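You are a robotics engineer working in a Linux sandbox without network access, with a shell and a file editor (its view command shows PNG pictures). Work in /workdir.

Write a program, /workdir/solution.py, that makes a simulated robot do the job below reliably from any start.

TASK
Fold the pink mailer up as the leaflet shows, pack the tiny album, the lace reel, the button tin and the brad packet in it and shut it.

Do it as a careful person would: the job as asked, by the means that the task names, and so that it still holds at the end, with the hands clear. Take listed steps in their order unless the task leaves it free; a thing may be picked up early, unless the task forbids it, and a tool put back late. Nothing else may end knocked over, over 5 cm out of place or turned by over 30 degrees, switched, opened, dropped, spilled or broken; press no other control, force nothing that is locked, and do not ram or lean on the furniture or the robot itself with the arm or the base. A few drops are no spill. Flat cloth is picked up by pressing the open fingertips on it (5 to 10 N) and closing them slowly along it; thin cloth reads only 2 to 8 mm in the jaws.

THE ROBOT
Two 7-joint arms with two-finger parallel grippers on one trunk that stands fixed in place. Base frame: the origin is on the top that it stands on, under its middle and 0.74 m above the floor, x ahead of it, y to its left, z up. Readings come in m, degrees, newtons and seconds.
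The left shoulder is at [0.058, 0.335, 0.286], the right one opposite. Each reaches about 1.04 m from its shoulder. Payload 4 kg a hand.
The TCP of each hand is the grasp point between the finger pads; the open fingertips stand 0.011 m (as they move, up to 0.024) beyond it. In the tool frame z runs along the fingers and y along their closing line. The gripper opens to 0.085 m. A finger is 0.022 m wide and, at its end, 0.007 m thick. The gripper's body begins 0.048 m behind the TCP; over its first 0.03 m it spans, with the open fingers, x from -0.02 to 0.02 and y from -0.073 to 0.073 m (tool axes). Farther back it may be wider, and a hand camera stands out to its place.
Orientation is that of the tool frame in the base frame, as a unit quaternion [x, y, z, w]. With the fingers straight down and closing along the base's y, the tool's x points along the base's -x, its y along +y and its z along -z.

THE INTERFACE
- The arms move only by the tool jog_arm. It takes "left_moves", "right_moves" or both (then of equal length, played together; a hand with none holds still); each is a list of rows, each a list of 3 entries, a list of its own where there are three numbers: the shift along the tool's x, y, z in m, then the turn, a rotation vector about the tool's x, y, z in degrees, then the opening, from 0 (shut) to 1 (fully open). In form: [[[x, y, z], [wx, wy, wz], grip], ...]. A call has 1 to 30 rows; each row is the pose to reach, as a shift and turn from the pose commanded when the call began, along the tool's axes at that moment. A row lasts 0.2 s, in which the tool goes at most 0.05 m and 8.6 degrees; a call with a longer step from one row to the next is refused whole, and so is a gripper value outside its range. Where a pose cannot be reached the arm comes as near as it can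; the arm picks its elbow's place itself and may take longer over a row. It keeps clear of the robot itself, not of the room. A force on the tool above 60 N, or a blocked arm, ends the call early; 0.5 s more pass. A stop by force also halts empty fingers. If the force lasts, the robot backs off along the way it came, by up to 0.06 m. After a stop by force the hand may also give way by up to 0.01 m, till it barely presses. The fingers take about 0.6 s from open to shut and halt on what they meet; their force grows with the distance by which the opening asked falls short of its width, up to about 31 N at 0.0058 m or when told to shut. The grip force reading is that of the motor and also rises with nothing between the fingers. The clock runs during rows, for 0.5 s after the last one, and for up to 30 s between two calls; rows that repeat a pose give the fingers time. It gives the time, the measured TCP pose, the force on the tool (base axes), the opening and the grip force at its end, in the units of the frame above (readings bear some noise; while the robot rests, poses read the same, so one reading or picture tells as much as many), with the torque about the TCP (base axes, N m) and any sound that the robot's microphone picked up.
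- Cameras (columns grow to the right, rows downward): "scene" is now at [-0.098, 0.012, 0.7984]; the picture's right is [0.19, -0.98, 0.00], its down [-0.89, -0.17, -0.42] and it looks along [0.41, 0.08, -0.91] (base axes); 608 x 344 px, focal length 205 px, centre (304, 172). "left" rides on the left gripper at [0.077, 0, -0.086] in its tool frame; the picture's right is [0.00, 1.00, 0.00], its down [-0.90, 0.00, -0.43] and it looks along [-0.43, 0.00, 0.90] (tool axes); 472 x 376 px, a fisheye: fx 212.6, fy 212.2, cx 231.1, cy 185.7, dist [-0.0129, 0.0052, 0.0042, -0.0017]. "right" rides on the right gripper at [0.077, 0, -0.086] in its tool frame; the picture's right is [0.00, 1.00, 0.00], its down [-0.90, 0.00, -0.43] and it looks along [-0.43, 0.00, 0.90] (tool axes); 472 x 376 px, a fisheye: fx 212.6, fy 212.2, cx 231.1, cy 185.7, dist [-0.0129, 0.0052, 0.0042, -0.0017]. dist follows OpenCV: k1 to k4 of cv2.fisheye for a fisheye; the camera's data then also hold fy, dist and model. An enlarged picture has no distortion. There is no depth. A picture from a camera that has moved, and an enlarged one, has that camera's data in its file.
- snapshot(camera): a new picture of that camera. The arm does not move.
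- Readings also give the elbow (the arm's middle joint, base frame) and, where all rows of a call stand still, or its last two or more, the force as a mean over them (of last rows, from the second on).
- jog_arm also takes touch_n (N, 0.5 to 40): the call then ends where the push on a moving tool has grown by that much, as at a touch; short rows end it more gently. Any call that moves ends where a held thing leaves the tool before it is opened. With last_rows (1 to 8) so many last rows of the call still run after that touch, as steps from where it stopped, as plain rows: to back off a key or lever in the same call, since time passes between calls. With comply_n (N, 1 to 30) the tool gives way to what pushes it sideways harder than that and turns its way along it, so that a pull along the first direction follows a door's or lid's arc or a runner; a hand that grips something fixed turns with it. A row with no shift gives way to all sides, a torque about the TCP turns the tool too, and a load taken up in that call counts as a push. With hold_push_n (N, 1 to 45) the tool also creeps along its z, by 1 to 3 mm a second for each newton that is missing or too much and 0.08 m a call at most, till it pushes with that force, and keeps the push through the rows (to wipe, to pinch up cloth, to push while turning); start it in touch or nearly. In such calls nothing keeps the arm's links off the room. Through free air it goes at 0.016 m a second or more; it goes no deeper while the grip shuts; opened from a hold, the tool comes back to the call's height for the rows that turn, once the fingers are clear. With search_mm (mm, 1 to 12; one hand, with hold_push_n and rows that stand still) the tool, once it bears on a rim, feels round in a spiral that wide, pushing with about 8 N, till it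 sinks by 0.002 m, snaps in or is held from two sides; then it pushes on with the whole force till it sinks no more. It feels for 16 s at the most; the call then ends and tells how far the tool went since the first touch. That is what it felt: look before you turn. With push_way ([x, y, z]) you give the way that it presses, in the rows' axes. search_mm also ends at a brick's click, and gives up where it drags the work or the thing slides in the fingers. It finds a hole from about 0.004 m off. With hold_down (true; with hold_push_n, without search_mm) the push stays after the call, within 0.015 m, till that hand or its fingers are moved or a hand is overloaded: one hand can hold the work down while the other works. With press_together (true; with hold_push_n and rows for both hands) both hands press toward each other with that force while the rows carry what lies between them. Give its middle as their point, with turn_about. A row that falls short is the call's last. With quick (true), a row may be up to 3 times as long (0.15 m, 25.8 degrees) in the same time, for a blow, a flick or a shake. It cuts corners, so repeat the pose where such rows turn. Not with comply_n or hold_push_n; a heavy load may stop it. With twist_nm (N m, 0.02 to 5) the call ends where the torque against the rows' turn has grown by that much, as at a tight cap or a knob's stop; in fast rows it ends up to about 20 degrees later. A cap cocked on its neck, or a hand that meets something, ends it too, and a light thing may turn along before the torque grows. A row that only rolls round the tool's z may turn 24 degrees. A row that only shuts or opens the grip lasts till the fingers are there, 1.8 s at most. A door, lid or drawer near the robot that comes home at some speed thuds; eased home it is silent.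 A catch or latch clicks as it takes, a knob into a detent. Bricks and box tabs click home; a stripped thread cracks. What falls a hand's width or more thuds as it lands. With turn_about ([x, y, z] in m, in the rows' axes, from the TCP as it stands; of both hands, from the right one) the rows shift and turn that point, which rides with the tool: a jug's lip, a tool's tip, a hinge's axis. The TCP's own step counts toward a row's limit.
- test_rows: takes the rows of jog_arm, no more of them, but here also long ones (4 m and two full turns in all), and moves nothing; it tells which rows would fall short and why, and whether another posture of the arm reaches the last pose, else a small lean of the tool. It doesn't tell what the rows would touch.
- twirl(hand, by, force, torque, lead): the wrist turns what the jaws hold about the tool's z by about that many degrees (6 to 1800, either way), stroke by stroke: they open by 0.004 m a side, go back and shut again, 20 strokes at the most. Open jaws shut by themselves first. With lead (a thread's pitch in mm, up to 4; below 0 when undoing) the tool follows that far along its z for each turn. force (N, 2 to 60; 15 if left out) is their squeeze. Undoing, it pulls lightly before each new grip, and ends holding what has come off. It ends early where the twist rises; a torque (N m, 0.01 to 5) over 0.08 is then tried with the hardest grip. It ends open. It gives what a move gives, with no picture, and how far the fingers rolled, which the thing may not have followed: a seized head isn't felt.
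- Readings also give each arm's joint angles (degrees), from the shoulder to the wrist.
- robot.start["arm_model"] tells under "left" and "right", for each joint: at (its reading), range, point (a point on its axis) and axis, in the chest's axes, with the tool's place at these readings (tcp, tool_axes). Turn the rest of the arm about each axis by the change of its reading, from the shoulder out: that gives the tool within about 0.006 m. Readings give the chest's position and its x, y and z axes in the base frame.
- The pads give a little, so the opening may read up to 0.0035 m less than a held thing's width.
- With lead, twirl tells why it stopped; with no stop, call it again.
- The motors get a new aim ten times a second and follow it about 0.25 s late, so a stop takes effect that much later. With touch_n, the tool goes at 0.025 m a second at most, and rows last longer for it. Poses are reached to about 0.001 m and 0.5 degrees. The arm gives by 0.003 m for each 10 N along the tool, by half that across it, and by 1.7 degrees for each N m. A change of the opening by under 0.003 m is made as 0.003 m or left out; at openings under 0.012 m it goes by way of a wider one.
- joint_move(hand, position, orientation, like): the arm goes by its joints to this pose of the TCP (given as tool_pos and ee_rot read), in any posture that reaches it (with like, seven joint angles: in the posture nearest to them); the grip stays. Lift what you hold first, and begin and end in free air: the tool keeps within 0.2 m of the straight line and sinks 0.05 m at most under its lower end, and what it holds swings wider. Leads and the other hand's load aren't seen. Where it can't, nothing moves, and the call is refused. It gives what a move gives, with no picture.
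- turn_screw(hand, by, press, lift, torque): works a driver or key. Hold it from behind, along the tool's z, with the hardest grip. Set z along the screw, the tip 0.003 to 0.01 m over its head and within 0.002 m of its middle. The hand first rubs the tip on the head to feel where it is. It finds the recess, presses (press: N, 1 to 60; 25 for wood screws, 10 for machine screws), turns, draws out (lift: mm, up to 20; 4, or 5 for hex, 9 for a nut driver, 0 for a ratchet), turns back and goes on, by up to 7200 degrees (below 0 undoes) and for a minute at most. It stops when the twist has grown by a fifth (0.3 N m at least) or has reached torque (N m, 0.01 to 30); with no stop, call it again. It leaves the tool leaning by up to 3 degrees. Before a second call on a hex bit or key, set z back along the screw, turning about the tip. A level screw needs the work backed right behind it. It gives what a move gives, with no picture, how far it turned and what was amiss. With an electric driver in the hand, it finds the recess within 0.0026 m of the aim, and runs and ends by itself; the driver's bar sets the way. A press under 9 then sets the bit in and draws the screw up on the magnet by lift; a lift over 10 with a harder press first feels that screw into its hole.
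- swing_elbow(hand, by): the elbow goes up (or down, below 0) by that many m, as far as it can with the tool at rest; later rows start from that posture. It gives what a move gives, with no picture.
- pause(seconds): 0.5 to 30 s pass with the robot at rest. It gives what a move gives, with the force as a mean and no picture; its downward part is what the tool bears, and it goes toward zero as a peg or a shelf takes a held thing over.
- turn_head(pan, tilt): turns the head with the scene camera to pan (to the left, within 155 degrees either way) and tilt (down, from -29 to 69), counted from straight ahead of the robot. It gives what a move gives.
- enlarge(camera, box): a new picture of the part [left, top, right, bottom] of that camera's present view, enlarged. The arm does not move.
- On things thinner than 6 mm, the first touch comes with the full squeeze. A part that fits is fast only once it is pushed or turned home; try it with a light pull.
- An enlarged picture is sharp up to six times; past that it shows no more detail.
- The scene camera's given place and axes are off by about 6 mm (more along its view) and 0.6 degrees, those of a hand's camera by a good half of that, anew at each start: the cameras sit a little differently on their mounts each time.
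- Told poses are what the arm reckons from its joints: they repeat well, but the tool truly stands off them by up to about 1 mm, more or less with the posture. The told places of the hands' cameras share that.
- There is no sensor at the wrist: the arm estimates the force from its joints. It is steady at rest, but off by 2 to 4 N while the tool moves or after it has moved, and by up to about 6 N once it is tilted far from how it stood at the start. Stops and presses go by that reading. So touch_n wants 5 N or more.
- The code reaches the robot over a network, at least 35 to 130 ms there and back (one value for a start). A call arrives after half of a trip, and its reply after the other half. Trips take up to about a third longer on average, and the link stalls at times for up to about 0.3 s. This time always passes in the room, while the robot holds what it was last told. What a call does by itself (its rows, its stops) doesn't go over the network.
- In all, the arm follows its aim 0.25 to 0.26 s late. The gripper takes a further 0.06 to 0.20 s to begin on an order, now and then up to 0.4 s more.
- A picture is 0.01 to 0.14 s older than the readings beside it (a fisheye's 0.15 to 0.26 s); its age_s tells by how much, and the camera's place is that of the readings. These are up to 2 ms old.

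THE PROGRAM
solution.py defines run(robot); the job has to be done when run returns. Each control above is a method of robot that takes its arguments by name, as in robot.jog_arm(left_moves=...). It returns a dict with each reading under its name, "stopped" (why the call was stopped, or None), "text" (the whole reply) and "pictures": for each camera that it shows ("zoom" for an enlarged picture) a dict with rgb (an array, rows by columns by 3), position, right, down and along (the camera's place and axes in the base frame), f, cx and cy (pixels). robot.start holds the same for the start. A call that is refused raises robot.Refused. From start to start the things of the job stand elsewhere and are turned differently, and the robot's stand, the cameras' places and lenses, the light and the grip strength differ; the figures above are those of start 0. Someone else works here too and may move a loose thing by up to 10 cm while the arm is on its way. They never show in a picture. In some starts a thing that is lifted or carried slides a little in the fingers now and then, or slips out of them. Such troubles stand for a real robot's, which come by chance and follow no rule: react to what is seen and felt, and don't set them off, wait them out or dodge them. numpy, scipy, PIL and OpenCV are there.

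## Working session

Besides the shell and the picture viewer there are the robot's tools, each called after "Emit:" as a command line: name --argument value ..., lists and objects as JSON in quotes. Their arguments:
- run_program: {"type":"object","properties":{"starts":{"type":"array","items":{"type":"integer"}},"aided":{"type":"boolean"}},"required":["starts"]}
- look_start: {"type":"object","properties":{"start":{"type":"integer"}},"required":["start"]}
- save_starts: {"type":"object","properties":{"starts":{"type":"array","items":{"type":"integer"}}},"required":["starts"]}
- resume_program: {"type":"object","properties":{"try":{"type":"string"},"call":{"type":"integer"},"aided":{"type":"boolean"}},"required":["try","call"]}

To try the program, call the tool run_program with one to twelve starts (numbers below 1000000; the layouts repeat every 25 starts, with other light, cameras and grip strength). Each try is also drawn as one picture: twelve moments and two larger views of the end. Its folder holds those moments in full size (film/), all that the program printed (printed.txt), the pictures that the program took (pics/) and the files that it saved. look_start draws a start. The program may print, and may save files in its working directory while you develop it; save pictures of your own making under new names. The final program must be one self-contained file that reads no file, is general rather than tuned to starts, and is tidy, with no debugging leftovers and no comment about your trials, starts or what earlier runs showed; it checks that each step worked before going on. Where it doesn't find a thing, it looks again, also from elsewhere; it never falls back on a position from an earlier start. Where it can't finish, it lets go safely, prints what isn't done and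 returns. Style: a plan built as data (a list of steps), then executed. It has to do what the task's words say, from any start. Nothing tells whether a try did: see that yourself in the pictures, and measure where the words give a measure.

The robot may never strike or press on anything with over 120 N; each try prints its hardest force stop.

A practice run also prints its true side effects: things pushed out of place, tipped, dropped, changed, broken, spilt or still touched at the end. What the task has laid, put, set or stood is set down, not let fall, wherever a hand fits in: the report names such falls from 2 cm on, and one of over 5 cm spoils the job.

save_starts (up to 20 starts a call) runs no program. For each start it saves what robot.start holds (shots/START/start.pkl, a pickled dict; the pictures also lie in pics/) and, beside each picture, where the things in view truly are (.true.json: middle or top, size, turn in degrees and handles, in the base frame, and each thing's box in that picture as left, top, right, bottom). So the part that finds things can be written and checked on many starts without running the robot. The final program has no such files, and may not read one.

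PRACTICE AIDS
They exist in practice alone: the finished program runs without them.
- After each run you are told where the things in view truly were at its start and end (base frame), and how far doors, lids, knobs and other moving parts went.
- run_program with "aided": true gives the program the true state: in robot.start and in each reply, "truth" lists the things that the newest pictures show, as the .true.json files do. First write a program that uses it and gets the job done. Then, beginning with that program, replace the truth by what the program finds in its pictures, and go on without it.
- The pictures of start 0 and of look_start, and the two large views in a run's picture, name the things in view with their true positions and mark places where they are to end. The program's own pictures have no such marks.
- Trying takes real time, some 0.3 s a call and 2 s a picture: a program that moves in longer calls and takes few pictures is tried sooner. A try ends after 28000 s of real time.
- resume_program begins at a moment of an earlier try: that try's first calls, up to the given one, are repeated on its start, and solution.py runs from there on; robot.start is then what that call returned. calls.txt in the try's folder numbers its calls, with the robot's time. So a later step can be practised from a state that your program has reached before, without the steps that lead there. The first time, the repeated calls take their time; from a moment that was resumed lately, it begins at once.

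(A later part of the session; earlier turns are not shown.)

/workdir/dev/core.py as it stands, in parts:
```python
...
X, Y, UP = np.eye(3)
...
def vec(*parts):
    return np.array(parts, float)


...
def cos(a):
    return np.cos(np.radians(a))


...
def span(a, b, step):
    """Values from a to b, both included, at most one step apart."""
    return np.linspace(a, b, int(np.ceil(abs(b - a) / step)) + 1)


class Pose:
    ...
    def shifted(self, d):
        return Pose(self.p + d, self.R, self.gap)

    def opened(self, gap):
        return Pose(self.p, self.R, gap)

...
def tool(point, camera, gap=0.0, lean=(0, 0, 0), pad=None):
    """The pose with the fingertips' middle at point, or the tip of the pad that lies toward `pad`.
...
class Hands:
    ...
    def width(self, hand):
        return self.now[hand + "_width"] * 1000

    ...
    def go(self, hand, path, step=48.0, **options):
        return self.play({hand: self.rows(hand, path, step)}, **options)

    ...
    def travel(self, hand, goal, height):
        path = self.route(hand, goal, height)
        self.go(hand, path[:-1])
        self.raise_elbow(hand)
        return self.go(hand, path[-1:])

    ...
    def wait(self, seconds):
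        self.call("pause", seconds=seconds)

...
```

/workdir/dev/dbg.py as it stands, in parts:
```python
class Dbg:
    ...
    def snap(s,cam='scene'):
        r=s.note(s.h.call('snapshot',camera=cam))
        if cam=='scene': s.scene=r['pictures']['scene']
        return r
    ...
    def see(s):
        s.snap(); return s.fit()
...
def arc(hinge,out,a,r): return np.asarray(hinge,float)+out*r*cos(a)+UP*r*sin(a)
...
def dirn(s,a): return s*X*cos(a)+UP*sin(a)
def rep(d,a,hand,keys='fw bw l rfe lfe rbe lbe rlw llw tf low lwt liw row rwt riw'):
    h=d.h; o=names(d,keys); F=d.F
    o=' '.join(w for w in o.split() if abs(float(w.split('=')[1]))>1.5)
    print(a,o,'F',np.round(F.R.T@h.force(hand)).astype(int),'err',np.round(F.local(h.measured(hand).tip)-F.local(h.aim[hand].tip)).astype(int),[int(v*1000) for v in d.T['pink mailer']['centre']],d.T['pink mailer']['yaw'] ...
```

```bash
cd /workdir; cat > dev/e13.py <<'E'
def run(robot):
    d=Dbg(robot,dict(left=0,right=0)); h=d.h; F=d.see(); s=-1; hand='left'; d.view=((-20,20,80),70)
    P=lambda x,y,z,l=15: F(tool((x,y,z),-X,0,-X*l))
    rep(d,'s',hand)
    h.go(hand,[P(-150,-105,100),P(-80,-105,100),P(-80,-105,45),P(-80,-76,45)],step=25); rep(d,'push',hand)
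    h.go(hand,[P(-80,-105,45),P(-80,-105,100)]); rep(d,'free',hand)
    h.go(hand,[P(-200,-60,120),P(-220,150,160,40),P(-80,150,160,40),P(-80,90,160,40)]); rep(d,'push',hand)
    for y in (75,60,50):
        h.go(hand,[P(-80,y,160,40)]); rep(d,y,hand)
    h.go(hand,[P(-80,150,160,40)]); rep(d,'free',hand); h.wait(5); rep(d,'free',hand)
    h.go(hand,[P(-220,150,160,40),P(-260,0,100)])
E
cat dev/core.py dev/dbg.py dev/e13.py > solution.py
```

```text
(no output)
```

Emit:
resume_program --try "053_start13" --call 126 --aided true

```text
start 13: the program ran to its end; ended at 246 s after 19 calls; force stops 0; side effects: swap box is still touched; picture: runs/058_start13/film.png
truly, at the start (base frame, m): pink mailer middle [0.298, -0.162, 0.002], turned 100.0 degrees; tiny album middle [0.271, 0.174, 0.014], turned 132.0 degrees; pink mailer inside top [0.294, -0.163, 0.003], turned 100.0 degrees; lace reel middle [0.218, 0.24, 0.014], turned 129.0 degrees; button tin middle [0.349, 0.236, 0.014], turned 121.0 degrees; brad packet middle [0.298, 0.3, 0.013], turned 125.0 degrees; pink mailer right front ear middle [0.37, -0.012, 0.002], turned to -0.0 degrees (shut 90.0, open 0.0); pink mailer right outer wall middle [0.273, -0.024, 0.002], turned to 0.0 degrees (shut 90.0, open 0.0); pink mailer front wall middle [0.395, -0.144, 0.002], turned to 0.0 degrees (shut 90.0, open 0.0); pink mailer right wall top middle [0.266, 0.012, 0.002], turned to 0.0 degrees (shut 90.0, open 0.0); pink mailer right inner wall middle [0.26, 0.046, 0.002], turned to 0.0 degrees (shut 90.0, open 0.0); wooden goods platter middle [0.285, 0.236, 0.005], turned 129.0 degrees; pink mailer right back ear middle [0.178, -0.047, 0.002], turned to 0.0 degrees (shut 90.0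, open 0.0); pink mailer back wall middle [0.201, -0.18, 0.002], turned to -0.0 degrees (shut 90.0, open 0.0); pink mailer left front ear middle [0.419, -0.277, 0.002], turned to -0.0 degrees (shut 90.0, open 0.0); pink mailer left outer wall middle [0.324, -0.301, 0.002], turned to 0.0 degrees (shut 90.0, open 0.0)
truly, at the end (base frame, m): pink mailer middle [0.403, -0.14, 0.002], turned -89.0 degrees; tiny album middle [0.271, 0.174, 0.014], turned 132.0 degrees; pink mailer inside top [0.407, -0.14, 0.003], turned -89.0 degrees; lace reel middle [0.218, 0.24, 0.014], turned 129.0 degrees; button tin middle [0.349, 0.236, 0.014], turned 121.0 degrees; brad packet middle [0.298, 0.3, 0.013], turned 125.0 degrees; pink mailer front wall middle [0.338, -0.142, 0.034], turned to 92.0 degrees (shut 90.0, open 0.0); pink mailer back wall middle [0.47, -0.139, 0.034], turned to 89.7 degrees (shut 90.0, open 0.0); pink mailer right outer wall middle [0.407, -0.281, 0.002], turned to 0.2 degrees (shut 90.0, open 0.0); pink mailer right front ear middle [0.32, -0.269, 0.033], turned to -43.1 degrees (shut 90.0, open 0.0); pink mailer right back ear middle [0.482, -0.272, 0.033], turned to -17.7 degrees (shut 90.0, open 0.0); pink mailer right wall top middle [0.407, -0.317, 0.002], turned to -0.0 degrees (shut 90.0, open 0.0); pink mailer left inner wall middle [0.398, 0.072, 0.002], turned to 0.4 degrees (shut 90.0, open 0.0); pink mailer lid middle [0.469, -0.139, 0.131], turned to 1.1 degrees (shut 90.0, open 0.0); pink mailer right lid wing middle [0.466, -0.26, 0.133], turned to 14.1 degrees (shut 90.0, open 0.0); pink mailer left wall top middle [0.399, 0.036, 0.002], turned to 0.9 degrees (shut 90.0, open 0.0)
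truly, parts that move: pink mailer right front ear turns from 90 (shut) to 0 (open) degrees: -0 at the start, -43.1 to -0 on the way, -43.1 at the end; pink mailer right outer wall turns from 90 (shut) to 0 (open) degrees: 0 at the start, 0 to 0.2 on the way, 0.2 at the end; pink mailer front wall turns from 90 (shut) to 0 (open) degrees: 0 at the start, 0 to 92 on the way, 92 at the end; pink mailer right wall top turns from 90 (shut) to 0 (open) degrees: 0 at the start, 0 to 0 on the way, -0 at the end; pink mailer right inner wall turns from 90 (shut) to 0 (open) degrees: 0 at the start, 0 to 0 on the way, 0 at the end; pink mailer right back ear turns from 90 (shut) to 0 (open) degrees: 0 at the start, -17.7 to 0 on the way, -17.7 at the end; pink mailer back wall turns from 90 (shut) to 0 (open) degrees: -0 at the start, -0 to 92 on the way, 89.7 at the end; pink mailer left front ear turns from 90 (shut) to 0 (open) degrees: -0 at the start, -0 to 90.4 on the way, 90.4 at the end
s bw=80 fw=87 lbe=92 lfe=90 rbe=-18 rfe=-43 F [ 2 -1  0] err [0 0 0] [404, -141, 2] -89.0
push bw=80 fw=92 lbe=92 lfe=90 rbe=-18 rfe=-43 F [-1 -6  4] err [ 0 -2  0] [404, -141, 2] -89.0
free bw=80 fw=92 lbe=92 lfe=90 rbe=-18 rfe=-43 rlw=16 F [1 0 0] err [0 1 0] [404, -141, 2] -89.0
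push bw=87 fw=92 rbe=-18 rfe=-43 rlw=16 F [1 0 4] err [0 1 0] [404, -141, 2] -89.0
75 bw=92 fw=92 rbe=-18 rfe=-43 rlw=16 F [1 1 3] err [-1  1  0] [404, -141, 2] -89.0
60 bw=92 fw=92 l=7 rbe=-18 rfe=-43 rlw=14 F [1 1 1] err [-1  3  0] [404, -141, 2] -89.0
50 bw=92 fw=92 l=11 rbe=-18 rfe=-43 rlw=8 tf=-3 F [0 4 1] err [-1  5  0] [403, -141, 2] -89.0
free bw=90 fw=92 rbe=-18 rfe=-43 rlw=14 F [ 1 -2  2] err [-1  1  1] [403, -140, 2] -89.0
free bw=90 fw=92 rbe=-18 rfe=-43 rlw=14 F [ 1 -2  2] err [-1  1  1] [403, -140, 2] -89.0
```

```bash
cd /workdir; ls; ls dev; ls runs | tail -15; cat dev/core.py
```

```text
dev
geo.py
montage.py
pics
rect.py
runs
sheet.py
shots
solution.py
start0
tops.py
core.py
dbg.py
e1.py
e10.py
e11.py
e12.py
e13.py
e2.py
e3.py
e4.py
e5.py
e6.py
e7.py
e8.py
e9.py
kin.py
lib0.py
044_start13
045_start13
046_start13
047_start13
048_start13
049_start13
050_start13
051_start13
052_start13
053_start13
054_start13
055_start13
056_start13
057_start13
058_start13
import numpy as np
import cv2
from scipy.spatial.transform import Rotation

# Lengths are in mm and angles in degrees, except at the robot's interface.
X, Y, UP = np.eye(3)
HANDS = ("left", "right")
SHOULDER = {"left": np.array([60.0, 330, 286]), "right": np.array([60.0, -330, 286])}
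FULL = 85.0


def vec(*parts):
    return np.array(parts, float)


def unit(v):
    return np.asarray(v, float) / np.linalg.norm(v)


def sin(a):
    return np.sin(np.radians(a))


def cos(a):
    return np.cos(np.radians(a))


def wrap(a):
    return (a + 180) % 360 - 180


def turn(axis, angle):
    return Rotation.from_rotvec(unit(axis) * np.radians(angle)).as_matrix()


def span(a, b, step):
    """Values from a to b, both included, at most one step apart."""
    return np.linspace(a, b, int(np.ceil(abs(b - a) / step)) + 1)


class Pose:
    """A hand's TCP, its axes and the gap between its fingers."""

    def __init__(self, p, R, gap):
        self.p, self.R, self.gap = np.asarray(p, float), R, gap

    def shifted(self, d):
        return Pose(self.p + d, self.R, self.gap)

    def opened(self, gap):
        return Pose(self.p, self.R, gap)

    @property
    def wrist(self):
        return self.p - self.R[:, 2] * 309.5

    @property
    def tip(self):
        return self.p + self.R[:, 2] * finger_reach(self.gap)


def finger_reach(gap):
    """How far the fingertips stand beyond the TCP."""
    return 24.0 - 0.935 * (56.9 - np.sqrt(57.1 ** 2 - (gap / 2 - 4.9) ** 2))


def tool(point, camera, gap=0.0, lean=(0, 0, 0), pad=None):
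    """The pose with the fingertips' middle at point, or the tip of the pad that lies toward `pad`.

    lean points where the hand's body leans to, and its length is the angle from upright.
    """
    angle = np.linalg.norm(lean)
    tilt = turn(np.cross(UP, lean), angle) if angle > 1e-6 else np.eye(3)
    x = unit(camera)
    R = tilt @ np.column_stack([x, np.cross(-UP, x), -UP])
    p = np.asarray(point, float) - R[:, 2] * finger_reach(gap)
    if pad is not None:
        p -= R[:, 1] * np.sign(R[:, 1] @ pad) * gap / 2
    return Pose(p, R, gap)


def lean_and_heading(R):
    axis = np.cross(UP, -R[:, 2])
    angle = np.arctan2(np.linalg.norm(axis), -R[2, 2])
    tilt = axis * angle / max(np.linalg.norm(axis), 1e-9)
    x = Rotation.from_rotvec(-tilt).apply(R[:, 0])
    return tilt, np.degrees(np.arctan2(x[1], x[0]))


def blend(a, b, t, winding=0):
    """The pose part way from a to b; winding adds whole turns about the upright."""
    (ta, ha), (tb, hb) = lean_and_heading(a.R), lean_and_heading(b.R)
    h = ha + (wrap(hb - ha) + 360 * winding) * t
    upright = np.array([[cos(h), sin(h), 0], [sin(h), -cos(h), 0], [0, 0, -1]])
    return Pose(a.p + (b.p - a.p) * t, Rotation.from_rotvec(ta + (tb - ta) * t).as_matrix() @ upright, b.gap)


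def top_elbow(hand, pose):
    d = pose.wrist - SHOULDER[hand]
    reach = np.linalg.norm(d)
    along = np.clip((421 ** 2 - 314 ** 2 + reach ** 2) / (2 * reach), -420, 420)
    return SHOULDER[hand] + d / reach * along + unit(UP - d * d[2] / reach ** 2) * np.sqrt(421 ** 2 - along ** 2)


def posture(hand, pose, elbow=None):
    """Shoulder-to-wrist distance, wrist bend and wrist roll of an arm, by default with its elbow on top."""
    x, y, z = unit(pose.wrist - (top_elbow(hand, pose) if elbow is None else elbow)) @ pose.R
    return np.linalg.norm(pose.wrist - SHOULDER[hand]), np.degrees(np.arccos(z)), np.degrees(np.arctan2(y, x))


class Hands:
    """Moves the two hands through poses given in the base frame."""

    def __init__(self, robot):
        self.robot = robot
        self.now = robot.start
        self.aim = {}
        for hand in HANDS:
            self.aim[hand] = self.measured(hand)

    def call(self, name, **args):
        reply = getattr(self.robot, name)(**args)
        if "left_tool_pos" in reply:
            self.now = reply
        return reply

    def measured(self, hand):
        return Pose(np.array(self.now[hand + "_tool_pos"]) * 1000,
                    Rotation.from_quat(self.now[hand + "_ee_rot"]).as_matrix(),
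                    min(FULL, self.width(hand)))

    def resync(self, hand):
        self.aim[hand] = self.measured(hand).opened(self.aim[hand].gap)

    def width(self, hand):
        return self.now[hand + "_width"] * 1000

    def force(self, hand):
        return np.array(self.now[hand + "_ft_force"])

    def play(self, rows, **options):
        """Runs one pose a row for each hand given; returns why it stopped, or None."""
        count = max(len(r) for r in rows.values())
        rows = {h: r + [r[-1]] * (count - len(r)) for h, r in rows.items()}
        for first in range(0, count, 30):
            moves = {}
            for hand, poses in rows.items():
                a = self.aim[hand]
                moves[hand + "_moves"] = [
                    [(a.R.T @ (q.p - a.p) / 1000).tolist(),
                     np.degrees(Rotation.from_matrix(a.R.T @ q.R).as_rotvec()).tolist(),
                     float(np.clip(q.gap / FULL, 0, 1))] for q in poses[first:first + 30]]
                self.aim[hand] = poses[first:first + 30][-1]
            reply = self.call("jog_arm", **moves, **options)
            short = [h for h in rows if any(k.startswith(h + " hand out of reach") for k in reply)]
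            if short: print("   SHORT", [(k, reply[k]) for k in reply if "out of reach" in k])
            if reply["stopped"] or short:
                if "touch_n" not in options: print("   STOP", reply["stopped"])
                for hand in rows:
                    self.resync(hand)
                return reply["stopped"] or "out of reach"
        return None

    def rows(self, hand, path, step=48.0, start=None):
        rows, last = [], start or self.aim[hand]
        for pose in path:
            angle = np.degrees(Rotation.from_matrix(last.R.T @ pose.R).magnitude())
            n = max(1, int(np.ceil(max(np.linalg.norm(pose.p - last.p) / step, angle / 8.0) - 1e-6)))
            rows += [blend(last, pose, (i + 1) / n) for i in range(n)]
            last = pose
        return rows

    def go(self, hand, path, step=48.0, **options):
        return self.play({hand: self.rows(hand, path, step)}, **options)

    def route(self, hand, goal, height):
        """Waypoints up to a height, across with the wrist kept off its stops, and down to the goal."""
        start = self.aim[hand]
        a = start.shifted(UP * max(0, height - start.tip[2]))
        b = goal.shifted(UP * max(0, height - goal.tip[2]))
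        roll = posture(hand, start, np.array(self.now[hand + "_elbow"]) * 1000)[2]
        for t in np.linspace(0, 1, 16):
            roll += wrap(posture(hand, blend(a, b, t))[2] - roll)
        winding = int(np.sign(roll)) if abs(roll) > 180 else 0
        if winding:
            winding = -winding
        parts = 6 if winding else 2
        return [a] + [blend(a, b, (i + 1) / parts, winding) for i in range(parts)] + [goal]

    def travel(self, hand, goal, height):
        path = self.route(hand, goal, height)
        self.go(hand, path[:-1])
        self.raise_elbow(hand)
        return self.go(hand, path[-1:])

    def raise_elbow(self, hand):
        """Turning the wrist lets the elbow drift sideways, toward the other arm; this puts it back on top."""
        sag = top_elbow(hand, self.aim[hand])[2] - self.now[hand + "_elbow"][2] * 1000
        if sag > 6:
            self.call("swing_elbow", hand=hand, by=0.3)

    def wait(self, seconds):
        self.call("pause", seconds=seconds)

    def press(self, hand, force):
        """Bears down with a hand that is nearly in touch, and keeps doing so."""
        return self.play({hand: [self.aim[hand]] * 4}, hold_push_n=force, hold_down=True)

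    def let_up(self, hand, by=30.0):
        self.go(hand, [self.aim[hand].shifted(UP * by)], step=15)
        self.resync(hand)


class Frame:
    """A place and heading on the table; calling it carries a pose or point into the base frame."""

    def __init__(self, x, y, yaw):
        self.c, self.yaw, self.R = vec(x, y, 0), yaw, turn(UP, yaw)

    def __call__(self, thing):
        if isinstance(thing, Pose):
            return Pose(self.c + self.R @ thing.p, self.R @ thing.R, thing.gap)
        if isinstance(thing, list):
            return [self(t) for t in thing]
        return np.asarray(thing, float) @ self.R.T + self.c

    def local(self, point):
        return (np.asarray(point, float) - self.c) @ self.R
```

```bash
cd /workdir; cat dev/dbg.py; echo ------; cat dev/e12.py; echo ------; cat dev/e13.py; echo -----; tail -5 runs/058_start13/calls.txt
```

```text
class Dbg:
    def __init__(s,robot,gaps=None):
        s.h=Hands(robot); s.T={}; s.scene=None
        for k,g in (gaps or {}).items(): s.h.aim[k].gap=g
        for k in HANDS:
            if s.h.aim[k].gap<2: s.h.aim[k].gap=0
    def note(s,r):
        s.fresh=[]
        for t in r.get('truth') or []:
            n=t['name'].replace('pink mailer ',''); s.T[n]=t; s.fresh.append(n)
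        return r
    def snap(s,cam='scene'):
        r=s.note(s.h.call('snapshot',camera=cam))
        if cam=='scene': s.scene=r['pictures']['scene']
        return r
    def fit(s):
        V={'front wall':(0,-66.5),'back wall':(0,66.4),'right outer wall':(108.4,0),'left outer wall':(-108.4,0)}
        A=[(0,0)];B=[s.T['pink mailer']['centre'][:2]]
        for n in s.fresh:
            if n in V: A.append(V[n]);B.append(s.T[n]['pivot'][:2])
        A=np.array(A);B=np.array(B)*1000;a=A-A.mean(0);c=B-B.mean(0)
        th=np.degrees(np.arctan2((a[:,0]*c[:,1]-a[:,1]*c[:,0]).sum(),(a*c).sum())) if len(A)>3 else s.T['pink mailer']['yaw']
        s.F=Frame(*(B.mean(0)-turn(UP,th)[:2,:2]@A.mean(0)),th); return s.F
    def see(s):
        s.snap(); return s.fit()
    def zoom(s,P=(0,0,30),half=60):
        if s.scene is None: s.see()
        c=s.scene; d=s.F(P)/1000-c['position']; z=d@c['along']
        u=c['cx']+c['f']*(d@c['right'])/z; v=c['cy']+c['f']*(d@c['down'])/z
        return s.note(s.h.call('enlarge',camera='scene',box=[int(u-half),int(v-half*.56),int(u+half),int(v+half*.56)]))
    def A(s,tag,P=(0,0,30),half=70):
        s.zoom(P,half); m=s.T['pink mailer']
        o=f"{tag} t={s.h.now['time_s']:.0f} {np.round(np.array(m['centre'])*1000).astype(int).tolist()} {m['yaw']} {m['tilt']} "+' '.join(''.join(w[0] for w in n.split())+'=%.0f'%s.T[n]['now'] for n in sorted(s.fresh) if 'now' in s.T[n] and abs(s.T[n]['now'])>1.4)
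        for h in HANDS: o+=f" |{h[0]} F={np.round(s.F.R.T@s.h.force(h)).astype(int).tolist()}"
        if 'heard' in str(s.h.now.keys()): o+=' HEARD'
        print(o)
    def J(s):
        for h in HANDS: print('  ',h,np.round(s.h.now[h+'_joint angles']).astype(int).tolist(),np.round(posture(h,s.h.measured(h),np.array(s.h.now[h+'_elbow'])*1000)).tolist(),np.round(posture(h,s.h.measured(h))).tolist())
_call=Hands.call
def _c(self,name,**a):
    r=_call(self,name,**a)
    for k in r:
        if 'sound' in k or 'heard' in k or 'micro' in k: print('   SOUND',k,r[k])
    return r
Hands.call=_c
def arc(hinge,out,a,r): return np.asarray(hinge,float)+out*r*cos(a)+UP*r*sin(a)
def names(d,keys):
    d.zoom(*d.view); o=''
    for n in sorted(d.fresh):
        k=''.join(w[0] for w in n.split())
        if k in keys.split(): o+=f" {k}={d.T[n]['now']:.0f}"
    return o
def dirn(s,a): return s*X*cos(a)+UP*sin(a)
def rep(d,a,hand,keys='fw bw l rfe lfe rbe lbe rlw llw tf low lwt liw row rwt riw'):
    h=d.h; o=names(d,keys); F=d.F
    o=' '.join(w for w in o.split() if abs(float(w.split('=')[1]))>1.5)
    print(a,o,'F',np.round(F.R.T@h.force(hand)).astype(int),'err',np.round(F.local(h.measured(hand).tip)-F.local(h.aim[hand].tip)).astype(int),[int(v*1000) for v in d.T['pink mailer']['centre']],d.T['pink mailer']['yaw'])
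------
def side(d,s,hand,y0=-18,ly=12):
    h=d.h; F=d.see(); out=s*X; d.view=((s*110,0,50),45); cam=Y
    def P(c,lean,gap=0,back=1,ly=ly):
        p=tool(c,cam,gap,out*lean-Y*ly,-out)
        return F(p.shifted(p.R[:,1]*np.sign(p.R[:,1]@out)*9*back))
    lift=lambda a,r: P(arc(vec(s*108.4,y0,0),out,a,r),np.interp(a,[30,100],[45,22]),ly=np.interp(a,[20,70],[0,ly]))
    def roll(a,gap,r=45):
        c=vec(s*105,y0,70)+r*dirn(s,a)+3*dirn(s,a-90)
        return P(c,np.interp(a,[90,180,230],[25,5,0]),gap,np.clip(2*cos(a-90),0,1))
    h.travel(hand,lift(8.3,112).shifted(F.R@out*45),60)
    h.go(hand,[lift(a,112) for a in span(8.3,40,6)],step=20); rep(d,40,hand)
    h.go(hand,[lift(a,112) for a in span(40,105,8)],step=25); rep(d,'up',hand)
    for a,g in ((140,0),(155,10),(160,35),(165,62),(185,62),(200,60),(215,54),(228,46)):
        if h.go(hand,[roll(a,g)],step=10): rep(d,a,hand); break
        rep(d,(a,h.width(hand)),hand)
    sq=lambda g,z,o=0: F(tool(vec(s*(110.5-o),y0,z),cam,g,-Y*ly,out))
    for g,z in ((36,31),(28,28),(20,26),(12,25)):
        h.go(hand,[sq(g,z)]*2); rep(d,(g,h.width(hand)),hand)
    h.go(hand,[sq(0,25,5)]*4); rep(d,(0,h.width(hand)),hand)
def run(robot):
    d=Dbg(robot); side(d,-1,'left')
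------
def run(robot):
    d=Dbg(robot,dict(left=0,right=0)); h=d.h; F=d.see(); s=-1; hand='left'; d.view=((-20,20,80),70)
    P=lambda x,y,z,l=15: F(tool((x,y,z),-X,0,-X*l))
    rep(d,'s',hand)
    h.go(hand,[P(-150,-105,100),P(-80,-105,100),P(-80,-105,45),P(-80,-76,45)],step=25); rep(d,'push',hand)
    h.go(hand,[P(-80,-105,45),P(-80,-105,100)]); rep(d,'free',hand)
    h.go(hand,[P(-200,-60,120),P(-220,150,160,40),P(-80,150,160,40),P(-80,90,160,40)]); rep(d,'push',hand)
    for y in (75,60,50):
        h.go(hand,[P(-80,y,160,40)]); rep(d,y,hand)
    h.go(hand,[P(-80,150,160,40)]); rep(d,'free',hand); h.wait(5); rep(d,'free',hand)
    h.go(hand,[P(-220,150,160,40),P(-260,0,100)])
-----
141 237.8 s jog_arm
142 237.8 s enlarge
143 243.4 s pause
144 243.5 s enlarge
145 246.2 s jog_arm
```

```bash
cd /workdir; sed -n '/^def side\|^def hook\|^def run/,$p' runs/054_start13/solution.py | head -70; echo -----; cat dev/e11.py; echo ----; cat dev/e10.py; echo ---; cat dev/e9.py; echo ---; cat dev/e2.py
```

```text
def side(d,s,hand,y0=-8,hookcam=None):
    h=d.h; F=d.see(); out=s*X; d.view=((s*130,0,50),50); cam=out
    if hookcam is None:
        hook=lambda a,r,z=0,l=8: F(tool(arc(vec(s*176.6,0,0),out,a,r)+UP*(z+1.5)+out*11,cam,0,out*l))
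    else:
        hook=lambda a,r,z=0,l=8: F(tool(arc(vec(s*176.6,0,0),out,a,r)+UP*z,hookcam,40,out*l,out))
    h.travel(hand,hook(0,80,20),100)
    h.go(hand,[hook(0,75,5),hook(0,74,-.3)],step=20)
    h.go(hand,[hook(0,57,-.3)]*2+[hook(a,57) for a in span(5,60,5)],step=5); rep(d,'hooked',hand)
    h.go(hand,[hook(55,80,0,15),hook(40,100,0,15)]); rep(d,'free',hand)
    if d.T[('left' if s<0 else 'right')+' inner wall']['now']<12: return
    lift=lambda a,r: F(tool(arc(vec(s*108.4,y0,0),out,a,r)+(out*.75+UP*.65)*11*np.interp(a,[40,90],[1,.9]),cam,0,out*np.interp(a,[30,100],[42,22])))
    def roll(a,r=45):
        c=vec(s*105,y0,68)+r*dirn(s,a)+1.5*dirn(s,a-90)+out*11*np.clip(2*cos(a-90),-1,1)
        return F(tool(c,cam,0,out*np.interp(a,[90,180,270],[25,5,-3])))
    h.travel(hand,lift(3,150),60)
    h.go(hand,[lift(3,114)]+[lift(a,114) for a in span(3,40,6)],step=20); rep(d,40,hand)
    h.go(hand,[lift(a,114) for a in span(40,105,8)],step=25); rep(d,'up',hand)
    for a in (140,170,185,200,220,240,255,270,280):
        if h.go(hand,[roll(a)],step=10,touch_n=20): rep(d,a,hand); break
        rep(d,a,hand)
def run(robot):
    d=Dbg(robot); side(d,-1,'left')
-----
def ear(F,s,w,a,r=44,z=14):
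    H=vec(s*105,w*66.5,0)
    e=s*X*cos(a)-w*Y*sin(a); n=-s*X*sin(a)-w*Y*cos(a)
    lean=s*X*np.interp(a,[0,60,150],[50,45,10])-Y*np.interp(a,[0,90],[0,24]) if w>0 else s*X*8-n*10
    return F(tool(H+r*e-13*n+UP*(z+(np.interp(a,[40,120],[18,0]) if w>0 else 0)),s*X,0,lean))
def ears(d,s,hand):
    h=d.h; F=d.see(); d.view=((s*90,0,50),45)
    for w,a0 in ((1,-35),(-1,-65)):
        P=lambda a,**k: ear(F,s,w,a,**k)
        if w>0: h.travel(hand,P(a0,r=110),110)
        else: h.go(hand,[P(-10,r=90,z=100),P(a0,z=100),P(a0)])
        h.go(hand,[P(a) for a in span(a0,155,15)]); rep(d,155,hand)
        h.wait(3)
        h.go(hand,[P(a) for a in span(155,60,15)]+[P(60,r=75)]); rep(d,'free',hand)
        h.go(hand,[P(60,r=75,z=100)])
def run(robot):
    d=Dbg(robot); h=d.h; F=d.see()
    h.go('left',[F(tool((-212,0,100),-X,0,-X*15))])
    h.go('right',[F(tool((220,100,130),-X,0,X*40)),F(tool((220,-20,130),-X,0,X*15))])
    h.travel('right',F(tool((45,-8,4),X,0,X*10)),120); h.press('right',30)
    ears(d,-1,'left')
----
def run(robot):
    d=Dbg(robot); h=d.h; F=d.see(); d.view=((0,20,60),90)
    h.let_up('right'); h.travel('right',F(tool((200,100,100),-X,0,X*40)),100)
    h.travel('left',F(tool((-30,-10,4),-X,0,-X*10)),110); h.press('left',30); F=d.see()
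    hinge=vec(70,66.5,1.5)
    push=lambda a,dx=0: F(tool(arc(hinge,Y,a,np.interp(a,[30,100,135],[155,115,52]))+X*dx+Y*12*np.interp(a,[60,110],[0,1]),-X,0,X*np.interp(a,[60,100,140],[62,45,20])+Y*np.interp(a,[0,70,150],[0,18,12])))
    h.travel('right',push(-22,dx=110),100)
    h.go('right',[push(a) for a in span(-22,95,10)]); rep(d,95,'right')
    h.go('right',[push(a) for a in span(95,25,10)]); rep(d,25,'right')
    h.let_up('left')
    h.travel('left',F(tool((-212,0,4),-X,0,-X*8)),100); h.press('left',35); F=d.see()
    h.go('right',[push(a) for a in span(25,110,10)]); rep(d,110,'right')
    h.go('right',[push(a) for a in span(110,140,5)]); rep(d,140,'right')
    h.go('right',[push(150)]); rep(d,150,'right')
    h.go('right',[push(160)]); rep(d,160,'right'); d.J()
    h.wait(20); rep(d,160,'right')
    h.go('right',[push(a) for a in span(160,60,10)]+[push(60,dx=120)]); d.view=((0,0,60),110); rep(d,'free','right')
    h.let_up('left'); d.snap('left'); d.snap('right'); print({n:t['now'] for n,t in d.T.items() if 'now' in t})
---
def run(robot):
    d=Dbg(robot); h=d.h; F=d.see(); d.view=((0,0,40),60)
    def rep(a,hand='left'): d.zoom(*d.view); print(a,names(d,'fw bw l rfe lfe rbe lbe rlw llw tf'),np.round(F.R.T@h.force(hand)),np.round(F.local(h.measured(hand).tip)-F.local(h.aim[hand].tip),1),d.T['pink mailer']['centre'],d.T['pink mailer']['yaw'])
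    h.travel('left',F(tool((-55,-100,100),-X,0,-X*15)),100); h.travel('right',F(tool((55,45,4),X,0,X*10)),100); h.press('right',30); F=d.see()
    P=lambda a,r=50: F(tool(arc(vec(-55,-66.5,1.5),-Y,a,r)+1.5*(-Y*sin(a)-UP*cos(a))-Y*12*min(1,3*sin(a)),-X,0,-X*15-Y*np.interp(a,[60,130],[15,0])))
    h.travel('left',P(40),100); d.J()
    h.go('left',[P(a) for a in span(40,150,10)]); rep(150)
    h.go('left',[P(160)]); rep(160)
    h.go('left',[P(170)]); rep(170)
    h.wait(2)
    h.go('left',[P(a) for a in span(170,60,15)]); rep('free')
    h.go('left',[P(a) for a in span(60,170,15)]); h.wait(10); rep(170)
    h.go('left',[P(a) for a in span(170,60,15)]); rep('free10')
    h.wait(5); rep('later')
---
def arc(hinge,out,a,r): return np.asarray(hinge,float)+out*r*cos(a)+UP*r*sin(a)
def front(d):
    h=d.h; F=d.see()
    out=-Y; hinge=vec(-25,-66.5,0); cam=-X
    hook=lambda a,r,z=0: F(tool(arc(hinge,out,a,r)+UP*z,cam,85,out*(8-a/3),out))
    h.travel('right',hook(0,75,20),100)
    h.travel('left',F(tool((0,45,4),Y,0,Y*10)),50); d.J()
    h.press('left',35); F=d.see(); d.A('held')
    h.go('right',[hook(0,71,5),hook(0,70,-.3)],step=20)
    h.go('right',[hook(0,53,-.3)]*2+[hook(a,53) for a in span(5,65,5)],step=5); d.A('hooked')
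    push=lambda a,r,g=25: F(tool(arc(hinge,out,a,r),cam,g,out*25,out))
    h.go('right',[hook(65,80),push(40,100),push(8,80)]+[push(a,54) for a in span(10,165,10)],step=20); d.A('over')
    h.go('right',[push(a,56) for a in span(165,75,15)]+[push(75,90)]); d.A('free')
    h.let_up('left')
def run(robot):
    d=Dbg(robot); front(d)
```

```bash
cd /workdir; cat > dev/e14.py <<'EOF'
def hook(d,s,hand):
    h=d.h; F=d.see(); out=s*X; d.view=((s*130,0,50),50)
    hk=lambda a,r,z=0,l=8: F(tool(arc(vec(s*176.6,0,0),out,a,r)+UP*z,Y,40,out*l,out))
    h.travel(hand,hk(0,80,20),100)
    h.go(hand,[hk(0,75,5),hk(0,74,-.3)],step=20)
    h.go(hand,[hk(0,57,-.3)]*2+[hk(a,57) for a in span(5,60,5)],step=5); rep(d,'hooked',hand)
    h.go(hand,[hk(55,80,0,15),hk(40,100,0,15)]); rep(d,'free',hand)
def side(d,s,hand,y0=-18,ly=12):
    h=d.h; F=d.see(); out=s*X; d.view=((s*110,0,50),45); cam=Y
    def P(c,lean,gap=0,back=1,ly=ly):
        p=tool(c,cam,gap,out*lean-Y*ly,-out)
        return F(p.shifted(p.R[:,1]*np.sign(p.R[:,1]@out)*9*back))
    lift=lambda a,r: P(arc(vec(s*108.4,y0,0),out,a,r),np.interp(a,[30,100],[45,22]),ly=np.interp(a,[20,70],[0,ly]))
    def roll(a,gap,r=45):
        c=vec(s*105,y0,70)+r*dirn(s,a)+3*dirn(s,a-90)
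        return P(c,np.interp(a,[90,180,230],[25,5,0]),gap,np.clip(2*cos(a-90),0,1))
    h.travel(hand,lift(8.3,112).shifted(F.R@out*45),60)
    h.go(hand,[lift(a,112) for a in span(8.3,40,6)],step=20); rep(d,40,hand)
    h.go(hand,[lift(a,112) for a in span(40,105,8)],step=25); rep(d,'up',hand)
    for a,g in ((140,0),(155,10),(160,35),(165,62),(185,62),(200,60),(215,54),(228,46)):
        if h.go(hand,[roll(a,g)],step=10): rep(d,a,hand); break
        if a in (165,200,228): rep(d,(a,round(h.width(hand))),hand)
    sq=lambda g,z,o=0: F(tool(vec(s*(110.5-o),y0,z),cam,g,-Y*ly,out))
    for g,z in ((36,31),(28,28),(20,26),(12,25)):
        h.go(hand,[sq(g,z)]*2); rep(d,(g,round(h.width(hand),1)),hand)
    h.go(hand,[sq(0,25,5)]*4); rep(d,(0,round(h.width(hand),1)),hand)
def run(robot):
    d=Dbg(robot,dict(left=0,right=0)); hook(d,-1,'left'); side(d,-1,'left')
EOF
cat dev/core.py dev/dbg.py dev/e14.py > solution.py
```

```text
(no output)
```

Emit:
resume_program --try "058_start13" --call 145 --aided true

```text
start 13: the program ran to its end; ended at 283 s after 37 calls; force stops 0; side effects: swap box is still touched; swap box left side is still touched; swap box left inner is still touched; picture: runs/059_start13/film.png
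truly, at the start (base frame, m): pink mailer middle [0.298, -0.162, 0.002], turned 100.0 degrees; tiny album middle [0.271, 0.174, 0.014], turned 132.0 degrees; pink mailer inside top [0.294, -0.163, 0.003], turned 100.0 degrees; lace reel middle [0.218, 0.24, 0.014], turned 129.0 degrees; button tin middle [0.349, 0.236, 0.014], turned 121.0 degrees; brad packet middle [0.298, 0.3, 0.013], turned 125.0 degrees; pink mailer right front ear middle [0.37, -0.012, 0.002], turned to -0.0 degrees (shut 90.0, open 0.0); pink mailer right outer wall middle [0.273, -0.024, 0.002], turned to 0.0 degrees (shut 90.0, open 0.0); pink mailer front wall middle [0.395, -0.144, 0.002], turned to 0.0 degrees (shut 90.0, open 0.0); pink mailer right wall top middle [0.266, 0.012, 0.002], turned to 0.0 degrees (shut 90.0, open 0.0); pink mailer right inner wall middle [0.26, 0.046, 0.002], turned to 0.0 degrees (shut 90.0, open 0.0); wooden goods platter middle [0.285, 0.236, 0.005], turned 129.0 degrees; pink mailer right back ear middle [0.178, -0.047, 0.002], turned to 0.0 degrees (shut 90.0, open 0.0); pink mailer back wall middle [0.201, -0.18, 0.002], turned to -0.0 degrees (shut 90.0, open 0.0); pink mailer left front ear middle [0.419, -0.277, 0.002], turned to -0.0 degrees (shut 90.0, open 0.0); pink mailer left outer wall middle [0.324, -0.301, 0.002], turned to 0.0 degrees (shut 90.0, open 0.0)
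truly, at the end (base frame, m): pink mailer middle [0.403, -0.14, 0.002], turned -89.0 degrees; tiny album middle [0.271, 0.174, 0.014], turned 132.0 degrees; pink mailer inside top [0.407, -0.14, 0.003], turned -89.0 degrees; lace reel middle [0.218, 0.24, 0.014], turned 129.0 degrees; button tin middle [0.349, 0.236, 0.014], turned 121.0 degrees; brad packet middle [0.298, 0.3, 0.013], turned 125.0 degrees; pink mailer left front ear middle [0.365, -0.036, 0.032], turned to 90.0 degrees (shut 90.0, open 0.0); pink mailer left inner wall middle [0.401, -0.038, 0.038], turned to 123.3 degrees (shut 90.0, open 0.0); pink mailer left outer wall middle [0.401, -0.032, 0.034], turned to 90.5 degrees (shut 90.0, open 0.0); pink mailer left wall top middle [0.401, -0.035, 0.069], turned to 55.8 degrees (shut 90.0, open 0.0); pink mailer left back ear middle [0.437, -0.034, 0.033], turned to 90.0 degrees (shut 90.0, open 0.0); pink mailer front wall middle [0.338, -0.142, 0.034], turned to 91.4 degrees (shut 90.0, open 0.0); pink mailer back wall middle [0.47, -0.138, 0.034], turned to 89.8 degrees (shut 90.0, open 0.0); pink mailer right outer wall middle [0.407, -0.281, 0.002], turned to 0.2 degrees (shut 90.0, open 0.0); pink mailer right front ear middle [0.32, -0.269, 0.033], turned to -43.1 degrees (shut 90.0, open 0.0); pink mailer right back ear middle [0.482, -0.272, 0.033], turned to -17.7 degrees (shut 90.0, open 0.0)
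truly, parts that move: pink mailer right front ear turns from 90 (shut) to 0 (open) degrees: -0 at the start, -43.1 to -0 on the way, -43.1 at the end; pink mailer right outer wall turns from 90 (shut) to 0 (open) degrees: 0 at the start, 0 to 0.2 on the way, 0.2 at the end; pink mailer front wall turns from 90 (shut) to 0 (open) degrees: 0 at the start, 0 to 92 on the way, 91.4 at the end; pink mailer right wall top turns from 90 (shut) to 0 (open) degrees: 0 at the start, 0 to 0 on the way, -0 at the end; pink mailer right inner wall turns from 90 (shut) to 0 (open) degrees: 0 at the start, 0 to 0 on the way, 0 at the end; pink mailer right back ear turns from 90 (shut) to 0 (open) degrees: 0 at the start, -17.7 to 0 on the way, -17.7 at the end; pink mailer back wall turns from 90 (shut) to 0 (open) degrees: -0 at the start, -0 to 92 on the way, 89.8 at the end; pink mailer left front ear turns from 90 (shut) to 0 (open) degrees: -0 at the start, -0 to 90.4 on the way, 90 at the end
hooked bw=90 fw=92 lbe=92 lfe=90 liw=54 lwt=11 rfe=-43 F [-8 -3  6] err [-5  0  5] [403, -140, 2] -89.0
free bw=90 fw=92 liw=24 rbe=-18 rfe=-43 F [1 0 0] err [ 0 -1 -1] [403, -140, 2] -89.0
40 bw=90 fw=92 lfe=90 liw=44 low=17 lwt=9 rbe=-18 rfe=-43 F [-1 -1  0] err [-1 -1  0] [403, -140, 2] -89.0
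up bw=90 fw=92 lbe=92 lfe=90 liw=51 low=79 lwt=11 rfe=-43 F [-1 -1  4] err [ 0 -1  0] [403, -140, 2] -89.0
(165, 63) bw=90 fw=92 lbe=92 lfe=90 liw=67 low=90 lwt=12 rfe=-43 F [2 1 4] err [ 0 -1  1] [403, -140, 2] -89.0
(200, 60) bw=90 fw=92 lbe=92 lfe=90 liw=100 low=90 lwt=12 rfe=-43 F [1 0 2] err [-1 -1  1] [403, -140, 2] -89.0
(228, 46) bw=90 fw=92 lbe=91 lfe=90 liw=127 low=88 lwt=10 rfe=-43 F [2 0 3] err [0 0 1] [403, -140, 2] -89.0
(36, 36.4) bw=90 fw=92 lbe=90 lfe=90 liw=135 low=89 lwt=9 rbe=-18 rfe=-43 F [2 1 1] err [0 0 1] [403, -140, 2] -89.0
(28, 23.5) bw=90 fw=91 lbe=90 lfe=90 liw=136 low=90 lwt=21 rbe=-18 rfe=-43 F [2 0 3] err [-1  0  1] [403, -140, 2] -89.0
(20, 21.8) bw=90 fw=91 lbe=90 lfe=90 liw=134 low=90 lwt=27 rbe=-18 rfe=-43 F [4 1 3] err [ 2 -1  2] [403, -140, 2] -89.0
(12, 16.3) bw=90 fw=91 lbe=90 lfe=90 liw=130 low=90 lwt=38 rbe=-18 rfe=-43 F [8 0 2] err [ 3 -1  1] [403, -140, 2] -89.0
(0, 9.5) bw=90 fw=91 lbe=90 lfe=90 liw=123 low=90 lwt=56 rbe=-18 rfe=-43 F [4 0 0] err [ 0 -1  0] [403, -140, 2] -89.0
```

```bash
cd /workdir; tail -3 runs/059_start13/calls.txt; cat > dev/e15.py <<'EOF'
def run(robot):
    d=Dbg(robot,dict(left=0,right=0)); h=d.h; F=d.see(); s=-1; hand='left'; out=s*X; d.view=((s*110,0,50),35)
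    p=h.aim[hand]
    for dz in (2,4,6,9,12):
        h.go(hand,[p.shifted(-UP*dz)]*2); rep(d,(dz,round(h.width(hand),1)),hand)
    q=p.shifted(-UP*8)
    h.go(hand,[q.opened(20)]*3); rep(d,'open',hand)
    h.go(hand,[q.opened(40)]*3); rep(d,'open',hand)
    h.go(hand,[q.opened(40).shifted(UP*80)]); rep(d,'up',hand); d.snap('left')
EOF
cat dev/core.py dev/dbg.py dev/e15.py > solution.py
```

```text
180 281.4 s enlarge
181 283.3 s jog_arm
182 283.4 s enlarge
```

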